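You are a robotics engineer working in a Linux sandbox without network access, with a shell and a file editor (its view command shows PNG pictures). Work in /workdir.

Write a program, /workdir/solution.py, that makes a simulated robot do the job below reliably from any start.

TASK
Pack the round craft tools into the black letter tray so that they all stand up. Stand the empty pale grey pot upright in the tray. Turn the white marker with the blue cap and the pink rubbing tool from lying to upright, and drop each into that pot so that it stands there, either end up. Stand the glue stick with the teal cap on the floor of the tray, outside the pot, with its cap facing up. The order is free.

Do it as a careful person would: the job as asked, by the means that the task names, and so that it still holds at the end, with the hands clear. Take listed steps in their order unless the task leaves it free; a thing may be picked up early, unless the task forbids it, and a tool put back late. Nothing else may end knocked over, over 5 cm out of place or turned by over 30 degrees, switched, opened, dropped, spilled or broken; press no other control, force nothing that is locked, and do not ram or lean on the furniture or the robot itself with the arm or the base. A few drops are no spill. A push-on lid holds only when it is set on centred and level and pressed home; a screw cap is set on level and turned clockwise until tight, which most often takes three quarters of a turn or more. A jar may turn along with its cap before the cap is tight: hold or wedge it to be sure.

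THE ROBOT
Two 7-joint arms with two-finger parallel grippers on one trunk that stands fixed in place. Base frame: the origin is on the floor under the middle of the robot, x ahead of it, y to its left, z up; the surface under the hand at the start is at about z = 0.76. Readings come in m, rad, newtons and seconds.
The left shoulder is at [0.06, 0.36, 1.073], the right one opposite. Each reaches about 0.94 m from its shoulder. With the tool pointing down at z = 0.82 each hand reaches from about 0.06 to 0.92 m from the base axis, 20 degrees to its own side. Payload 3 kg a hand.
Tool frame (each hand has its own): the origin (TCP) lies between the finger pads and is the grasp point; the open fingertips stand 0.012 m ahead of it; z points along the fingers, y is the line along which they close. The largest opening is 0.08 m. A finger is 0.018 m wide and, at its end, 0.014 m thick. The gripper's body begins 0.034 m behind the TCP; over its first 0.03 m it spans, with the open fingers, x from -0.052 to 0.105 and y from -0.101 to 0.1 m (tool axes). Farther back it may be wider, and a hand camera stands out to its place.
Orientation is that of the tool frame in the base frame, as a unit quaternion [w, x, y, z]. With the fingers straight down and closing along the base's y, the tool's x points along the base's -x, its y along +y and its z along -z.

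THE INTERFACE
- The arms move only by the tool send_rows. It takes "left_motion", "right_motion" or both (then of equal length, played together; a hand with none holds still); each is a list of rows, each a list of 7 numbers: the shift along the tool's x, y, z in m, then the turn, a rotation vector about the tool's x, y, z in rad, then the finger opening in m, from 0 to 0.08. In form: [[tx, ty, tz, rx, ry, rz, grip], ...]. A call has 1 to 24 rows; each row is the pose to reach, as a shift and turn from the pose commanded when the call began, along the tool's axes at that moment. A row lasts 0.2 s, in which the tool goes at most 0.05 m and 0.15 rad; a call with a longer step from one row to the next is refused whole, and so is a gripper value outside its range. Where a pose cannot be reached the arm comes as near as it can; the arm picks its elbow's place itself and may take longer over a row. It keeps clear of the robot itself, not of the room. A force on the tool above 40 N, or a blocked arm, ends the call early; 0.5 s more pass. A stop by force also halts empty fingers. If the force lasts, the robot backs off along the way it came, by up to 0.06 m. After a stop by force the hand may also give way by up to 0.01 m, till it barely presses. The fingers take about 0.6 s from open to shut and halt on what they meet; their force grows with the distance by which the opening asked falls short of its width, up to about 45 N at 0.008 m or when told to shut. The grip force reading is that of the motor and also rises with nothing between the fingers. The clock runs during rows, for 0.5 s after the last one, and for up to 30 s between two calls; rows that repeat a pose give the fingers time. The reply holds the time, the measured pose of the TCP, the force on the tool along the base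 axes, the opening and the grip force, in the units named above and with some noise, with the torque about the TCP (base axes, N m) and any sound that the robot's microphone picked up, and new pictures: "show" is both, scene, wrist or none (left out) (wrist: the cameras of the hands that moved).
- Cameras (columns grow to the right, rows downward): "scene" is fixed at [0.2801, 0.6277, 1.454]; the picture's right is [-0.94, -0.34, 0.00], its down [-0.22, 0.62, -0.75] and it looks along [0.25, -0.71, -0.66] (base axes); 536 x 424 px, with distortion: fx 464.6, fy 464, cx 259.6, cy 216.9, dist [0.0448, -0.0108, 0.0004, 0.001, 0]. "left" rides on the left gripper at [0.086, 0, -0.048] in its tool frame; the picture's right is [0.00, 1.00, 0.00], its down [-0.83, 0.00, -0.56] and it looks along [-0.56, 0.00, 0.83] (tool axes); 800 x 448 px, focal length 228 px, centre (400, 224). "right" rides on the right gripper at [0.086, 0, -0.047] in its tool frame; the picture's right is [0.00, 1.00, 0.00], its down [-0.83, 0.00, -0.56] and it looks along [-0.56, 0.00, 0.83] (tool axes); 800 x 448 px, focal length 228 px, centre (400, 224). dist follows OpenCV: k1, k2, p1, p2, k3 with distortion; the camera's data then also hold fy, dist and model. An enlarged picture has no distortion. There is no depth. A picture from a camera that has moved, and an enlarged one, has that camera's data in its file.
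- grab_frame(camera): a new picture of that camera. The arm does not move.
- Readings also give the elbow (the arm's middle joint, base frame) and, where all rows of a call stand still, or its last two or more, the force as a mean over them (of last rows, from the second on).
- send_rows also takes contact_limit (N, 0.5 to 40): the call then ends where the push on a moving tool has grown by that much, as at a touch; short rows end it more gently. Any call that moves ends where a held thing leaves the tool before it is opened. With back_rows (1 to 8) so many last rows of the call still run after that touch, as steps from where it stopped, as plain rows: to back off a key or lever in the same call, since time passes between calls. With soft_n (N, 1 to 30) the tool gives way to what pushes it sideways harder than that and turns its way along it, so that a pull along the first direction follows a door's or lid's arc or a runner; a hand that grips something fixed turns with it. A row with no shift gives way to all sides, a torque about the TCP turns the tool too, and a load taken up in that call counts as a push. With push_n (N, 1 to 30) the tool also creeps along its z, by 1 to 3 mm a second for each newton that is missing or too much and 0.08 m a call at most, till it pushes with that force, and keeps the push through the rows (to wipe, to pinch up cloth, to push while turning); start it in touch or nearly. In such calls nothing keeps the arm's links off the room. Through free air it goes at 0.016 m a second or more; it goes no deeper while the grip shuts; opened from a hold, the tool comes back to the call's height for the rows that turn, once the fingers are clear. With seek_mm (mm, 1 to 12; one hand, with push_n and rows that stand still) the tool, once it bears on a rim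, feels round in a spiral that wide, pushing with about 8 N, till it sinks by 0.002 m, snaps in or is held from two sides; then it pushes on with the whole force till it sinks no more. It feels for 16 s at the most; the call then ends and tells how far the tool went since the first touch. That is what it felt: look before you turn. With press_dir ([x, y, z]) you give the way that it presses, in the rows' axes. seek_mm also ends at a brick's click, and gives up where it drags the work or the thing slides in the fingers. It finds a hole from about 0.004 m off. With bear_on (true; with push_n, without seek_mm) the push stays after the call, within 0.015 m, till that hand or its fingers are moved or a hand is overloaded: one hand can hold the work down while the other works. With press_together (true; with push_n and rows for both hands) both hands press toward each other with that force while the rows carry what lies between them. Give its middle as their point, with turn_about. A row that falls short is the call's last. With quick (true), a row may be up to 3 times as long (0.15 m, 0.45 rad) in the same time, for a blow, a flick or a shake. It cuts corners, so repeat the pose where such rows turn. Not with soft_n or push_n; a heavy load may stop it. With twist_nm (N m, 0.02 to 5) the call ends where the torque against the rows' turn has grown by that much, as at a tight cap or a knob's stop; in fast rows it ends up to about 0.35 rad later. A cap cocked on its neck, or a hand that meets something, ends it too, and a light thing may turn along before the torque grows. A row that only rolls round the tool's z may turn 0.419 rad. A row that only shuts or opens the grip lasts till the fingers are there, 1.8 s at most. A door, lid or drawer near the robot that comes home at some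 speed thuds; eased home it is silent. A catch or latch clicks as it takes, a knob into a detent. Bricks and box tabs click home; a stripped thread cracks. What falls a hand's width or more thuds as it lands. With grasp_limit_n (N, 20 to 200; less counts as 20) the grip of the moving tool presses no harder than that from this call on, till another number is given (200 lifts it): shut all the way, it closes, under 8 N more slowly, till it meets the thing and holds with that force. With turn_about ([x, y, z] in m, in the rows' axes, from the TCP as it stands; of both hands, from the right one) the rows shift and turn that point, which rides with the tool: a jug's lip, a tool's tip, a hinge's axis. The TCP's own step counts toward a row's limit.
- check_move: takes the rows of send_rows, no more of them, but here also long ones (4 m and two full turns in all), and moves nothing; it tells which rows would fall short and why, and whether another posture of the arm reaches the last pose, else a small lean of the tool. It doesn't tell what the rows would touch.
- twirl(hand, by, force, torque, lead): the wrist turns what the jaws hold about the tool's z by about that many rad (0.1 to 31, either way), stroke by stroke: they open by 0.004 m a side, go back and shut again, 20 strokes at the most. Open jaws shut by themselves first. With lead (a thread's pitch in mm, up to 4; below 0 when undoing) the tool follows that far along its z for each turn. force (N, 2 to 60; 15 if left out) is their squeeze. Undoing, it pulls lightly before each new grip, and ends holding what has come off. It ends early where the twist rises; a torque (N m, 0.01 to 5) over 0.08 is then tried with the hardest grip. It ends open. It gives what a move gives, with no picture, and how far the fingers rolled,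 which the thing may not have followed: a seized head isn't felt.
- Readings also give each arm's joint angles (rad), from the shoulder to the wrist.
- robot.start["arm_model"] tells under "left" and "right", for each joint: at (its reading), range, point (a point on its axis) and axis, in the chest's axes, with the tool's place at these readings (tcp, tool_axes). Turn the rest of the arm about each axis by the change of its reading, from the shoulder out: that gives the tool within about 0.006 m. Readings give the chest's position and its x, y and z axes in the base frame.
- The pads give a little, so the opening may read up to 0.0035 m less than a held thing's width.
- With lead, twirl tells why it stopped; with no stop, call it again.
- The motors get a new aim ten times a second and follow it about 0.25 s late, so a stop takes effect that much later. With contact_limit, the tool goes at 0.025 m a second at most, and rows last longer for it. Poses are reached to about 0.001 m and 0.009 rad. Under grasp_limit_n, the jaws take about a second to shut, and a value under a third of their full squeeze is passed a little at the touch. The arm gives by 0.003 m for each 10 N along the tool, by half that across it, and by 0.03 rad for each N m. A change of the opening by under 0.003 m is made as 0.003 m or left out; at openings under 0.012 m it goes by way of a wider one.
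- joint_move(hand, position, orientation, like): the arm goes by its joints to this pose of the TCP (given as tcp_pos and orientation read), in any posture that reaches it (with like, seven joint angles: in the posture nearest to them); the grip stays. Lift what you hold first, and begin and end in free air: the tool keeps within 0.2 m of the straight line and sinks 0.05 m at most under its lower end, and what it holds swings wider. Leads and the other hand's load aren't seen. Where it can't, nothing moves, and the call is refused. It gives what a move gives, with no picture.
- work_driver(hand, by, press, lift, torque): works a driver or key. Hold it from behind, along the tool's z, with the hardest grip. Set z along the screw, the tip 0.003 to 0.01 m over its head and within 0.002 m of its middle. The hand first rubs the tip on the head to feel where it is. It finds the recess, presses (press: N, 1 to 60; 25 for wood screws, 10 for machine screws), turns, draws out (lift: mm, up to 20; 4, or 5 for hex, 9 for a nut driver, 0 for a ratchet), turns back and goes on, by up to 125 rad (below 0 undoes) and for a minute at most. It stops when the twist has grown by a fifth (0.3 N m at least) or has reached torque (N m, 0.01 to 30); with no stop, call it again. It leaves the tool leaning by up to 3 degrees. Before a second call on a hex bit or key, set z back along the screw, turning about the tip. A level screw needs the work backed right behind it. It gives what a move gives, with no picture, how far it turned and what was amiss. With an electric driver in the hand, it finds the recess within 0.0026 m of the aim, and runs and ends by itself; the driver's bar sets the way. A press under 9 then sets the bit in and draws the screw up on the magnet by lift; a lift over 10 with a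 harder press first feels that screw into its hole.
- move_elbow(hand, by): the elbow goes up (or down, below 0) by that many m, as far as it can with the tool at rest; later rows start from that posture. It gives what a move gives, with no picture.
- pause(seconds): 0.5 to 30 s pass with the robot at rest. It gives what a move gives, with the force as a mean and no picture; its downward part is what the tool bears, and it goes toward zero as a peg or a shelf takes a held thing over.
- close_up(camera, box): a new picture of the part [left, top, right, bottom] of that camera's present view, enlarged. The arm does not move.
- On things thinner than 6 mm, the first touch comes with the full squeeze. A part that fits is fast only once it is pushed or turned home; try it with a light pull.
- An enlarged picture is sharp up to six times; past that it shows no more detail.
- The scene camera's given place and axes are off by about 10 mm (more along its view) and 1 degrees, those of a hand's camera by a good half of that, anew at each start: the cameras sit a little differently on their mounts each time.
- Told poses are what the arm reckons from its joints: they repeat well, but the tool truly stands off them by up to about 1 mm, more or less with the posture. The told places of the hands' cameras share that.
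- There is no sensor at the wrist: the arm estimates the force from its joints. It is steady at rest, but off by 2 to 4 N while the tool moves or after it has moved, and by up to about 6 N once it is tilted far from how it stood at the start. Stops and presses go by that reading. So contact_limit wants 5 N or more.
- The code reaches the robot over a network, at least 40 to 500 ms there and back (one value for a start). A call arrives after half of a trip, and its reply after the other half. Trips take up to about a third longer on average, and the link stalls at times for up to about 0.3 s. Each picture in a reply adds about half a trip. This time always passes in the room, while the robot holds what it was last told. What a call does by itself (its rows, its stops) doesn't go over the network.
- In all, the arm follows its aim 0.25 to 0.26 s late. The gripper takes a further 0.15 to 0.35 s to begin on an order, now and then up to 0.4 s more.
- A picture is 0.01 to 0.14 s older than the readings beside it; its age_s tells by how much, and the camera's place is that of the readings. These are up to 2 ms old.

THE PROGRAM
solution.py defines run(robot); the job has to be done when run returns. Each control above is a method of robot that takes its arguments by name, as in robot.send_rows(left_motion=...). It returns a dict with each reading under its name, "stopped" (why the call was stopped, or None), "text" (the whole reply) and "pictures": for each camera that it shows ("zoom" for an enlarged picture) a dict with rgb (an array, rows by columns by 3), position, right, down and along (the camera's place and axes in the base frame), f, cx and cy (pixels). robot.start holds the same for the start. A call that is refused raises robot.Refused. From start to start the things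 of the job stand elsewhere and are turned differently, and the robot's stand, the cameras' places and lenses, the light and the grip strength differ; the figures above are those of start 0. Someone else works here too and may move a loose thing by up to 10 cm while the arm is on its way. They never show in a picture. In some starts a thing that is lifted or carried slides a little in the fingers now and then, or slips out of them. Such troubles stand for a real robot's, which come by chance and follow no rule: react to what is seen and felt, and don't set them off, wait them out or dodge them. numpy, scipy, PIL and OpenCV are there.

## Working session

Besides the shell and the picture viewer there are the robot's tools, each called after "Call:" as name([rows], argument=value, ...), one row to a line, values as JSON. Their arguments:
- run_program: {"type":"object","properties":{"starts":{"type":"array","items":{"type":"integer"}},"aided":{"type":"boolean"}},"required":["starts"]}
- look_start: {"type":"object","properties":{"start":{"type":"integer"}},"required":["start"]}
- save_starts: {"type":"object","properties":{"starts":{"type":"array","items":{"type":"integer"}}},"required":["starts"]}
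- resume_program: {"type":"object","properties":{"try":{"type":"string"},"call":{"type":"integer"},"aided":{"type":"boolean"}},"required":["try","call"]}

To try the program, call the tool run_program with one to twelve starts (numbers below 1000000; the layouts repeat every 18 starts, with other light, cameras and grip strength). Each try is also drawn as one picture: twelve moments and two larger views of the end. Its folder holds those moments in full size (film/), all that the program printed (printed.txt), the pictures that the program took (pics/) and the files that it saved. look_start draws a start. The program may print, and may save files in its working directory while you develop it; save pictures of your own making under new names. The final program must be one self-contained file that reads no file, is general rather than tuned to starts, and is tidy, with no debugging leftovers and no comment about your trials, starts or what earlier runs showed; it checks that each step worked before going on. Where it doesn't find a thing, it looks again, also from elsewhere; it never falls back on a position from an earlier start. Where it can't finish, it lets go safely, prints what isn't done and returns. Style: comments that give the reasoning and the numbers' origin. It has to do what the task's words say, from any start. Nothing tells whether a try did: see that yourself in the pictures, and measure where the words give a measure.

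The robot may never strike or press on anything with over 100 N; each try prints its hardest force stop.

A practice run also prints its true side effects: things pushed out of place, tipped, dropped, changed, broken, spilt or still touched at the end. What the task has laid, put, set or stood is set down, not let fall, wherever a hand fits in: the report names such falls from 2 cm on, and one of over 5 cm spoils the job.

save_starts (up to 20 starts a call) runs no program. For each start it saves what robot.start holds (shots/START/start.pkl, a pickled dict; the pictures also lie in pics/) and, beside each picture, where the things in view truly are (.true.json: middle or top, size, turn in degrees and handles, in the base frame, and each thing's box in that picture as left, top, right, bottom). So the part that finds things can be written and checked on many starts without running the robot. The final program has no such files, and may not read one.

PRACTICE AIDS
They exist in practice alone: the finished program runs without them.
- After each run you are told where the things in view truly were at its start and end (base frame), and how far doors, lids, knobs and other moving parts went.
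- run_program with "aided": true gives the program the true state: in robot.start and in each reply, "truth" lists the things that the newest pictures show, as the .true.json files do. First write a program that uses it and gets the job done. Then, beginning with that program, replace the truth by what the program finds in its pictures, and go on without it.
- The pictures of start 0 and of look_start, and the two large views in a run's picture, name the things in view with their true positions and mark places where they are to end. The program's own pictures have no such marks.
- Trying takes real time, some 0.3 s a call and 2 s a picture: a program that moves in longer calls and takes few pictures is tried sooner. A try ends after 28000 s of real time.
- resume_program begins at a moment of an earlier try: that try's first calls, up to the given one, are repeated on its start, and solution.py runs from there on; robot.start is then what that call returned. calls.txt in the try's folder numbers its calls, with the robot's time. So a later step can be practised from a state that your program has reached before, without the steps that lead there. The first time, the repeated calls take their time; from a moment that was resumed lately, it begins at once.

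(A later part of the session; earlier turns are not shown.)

View /tmp/a.png

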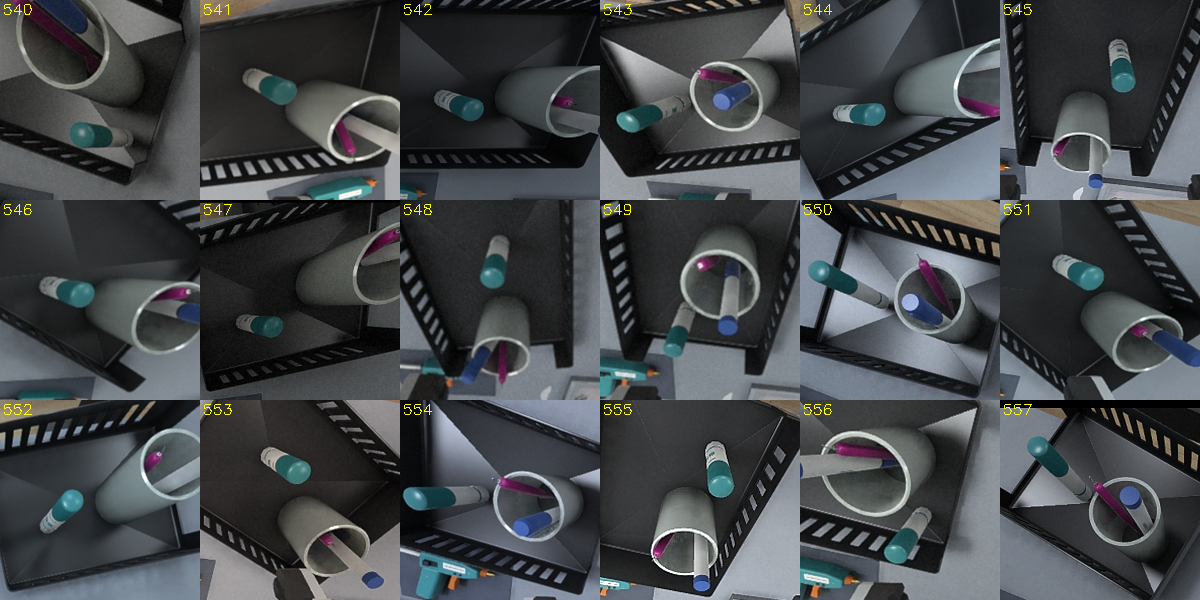

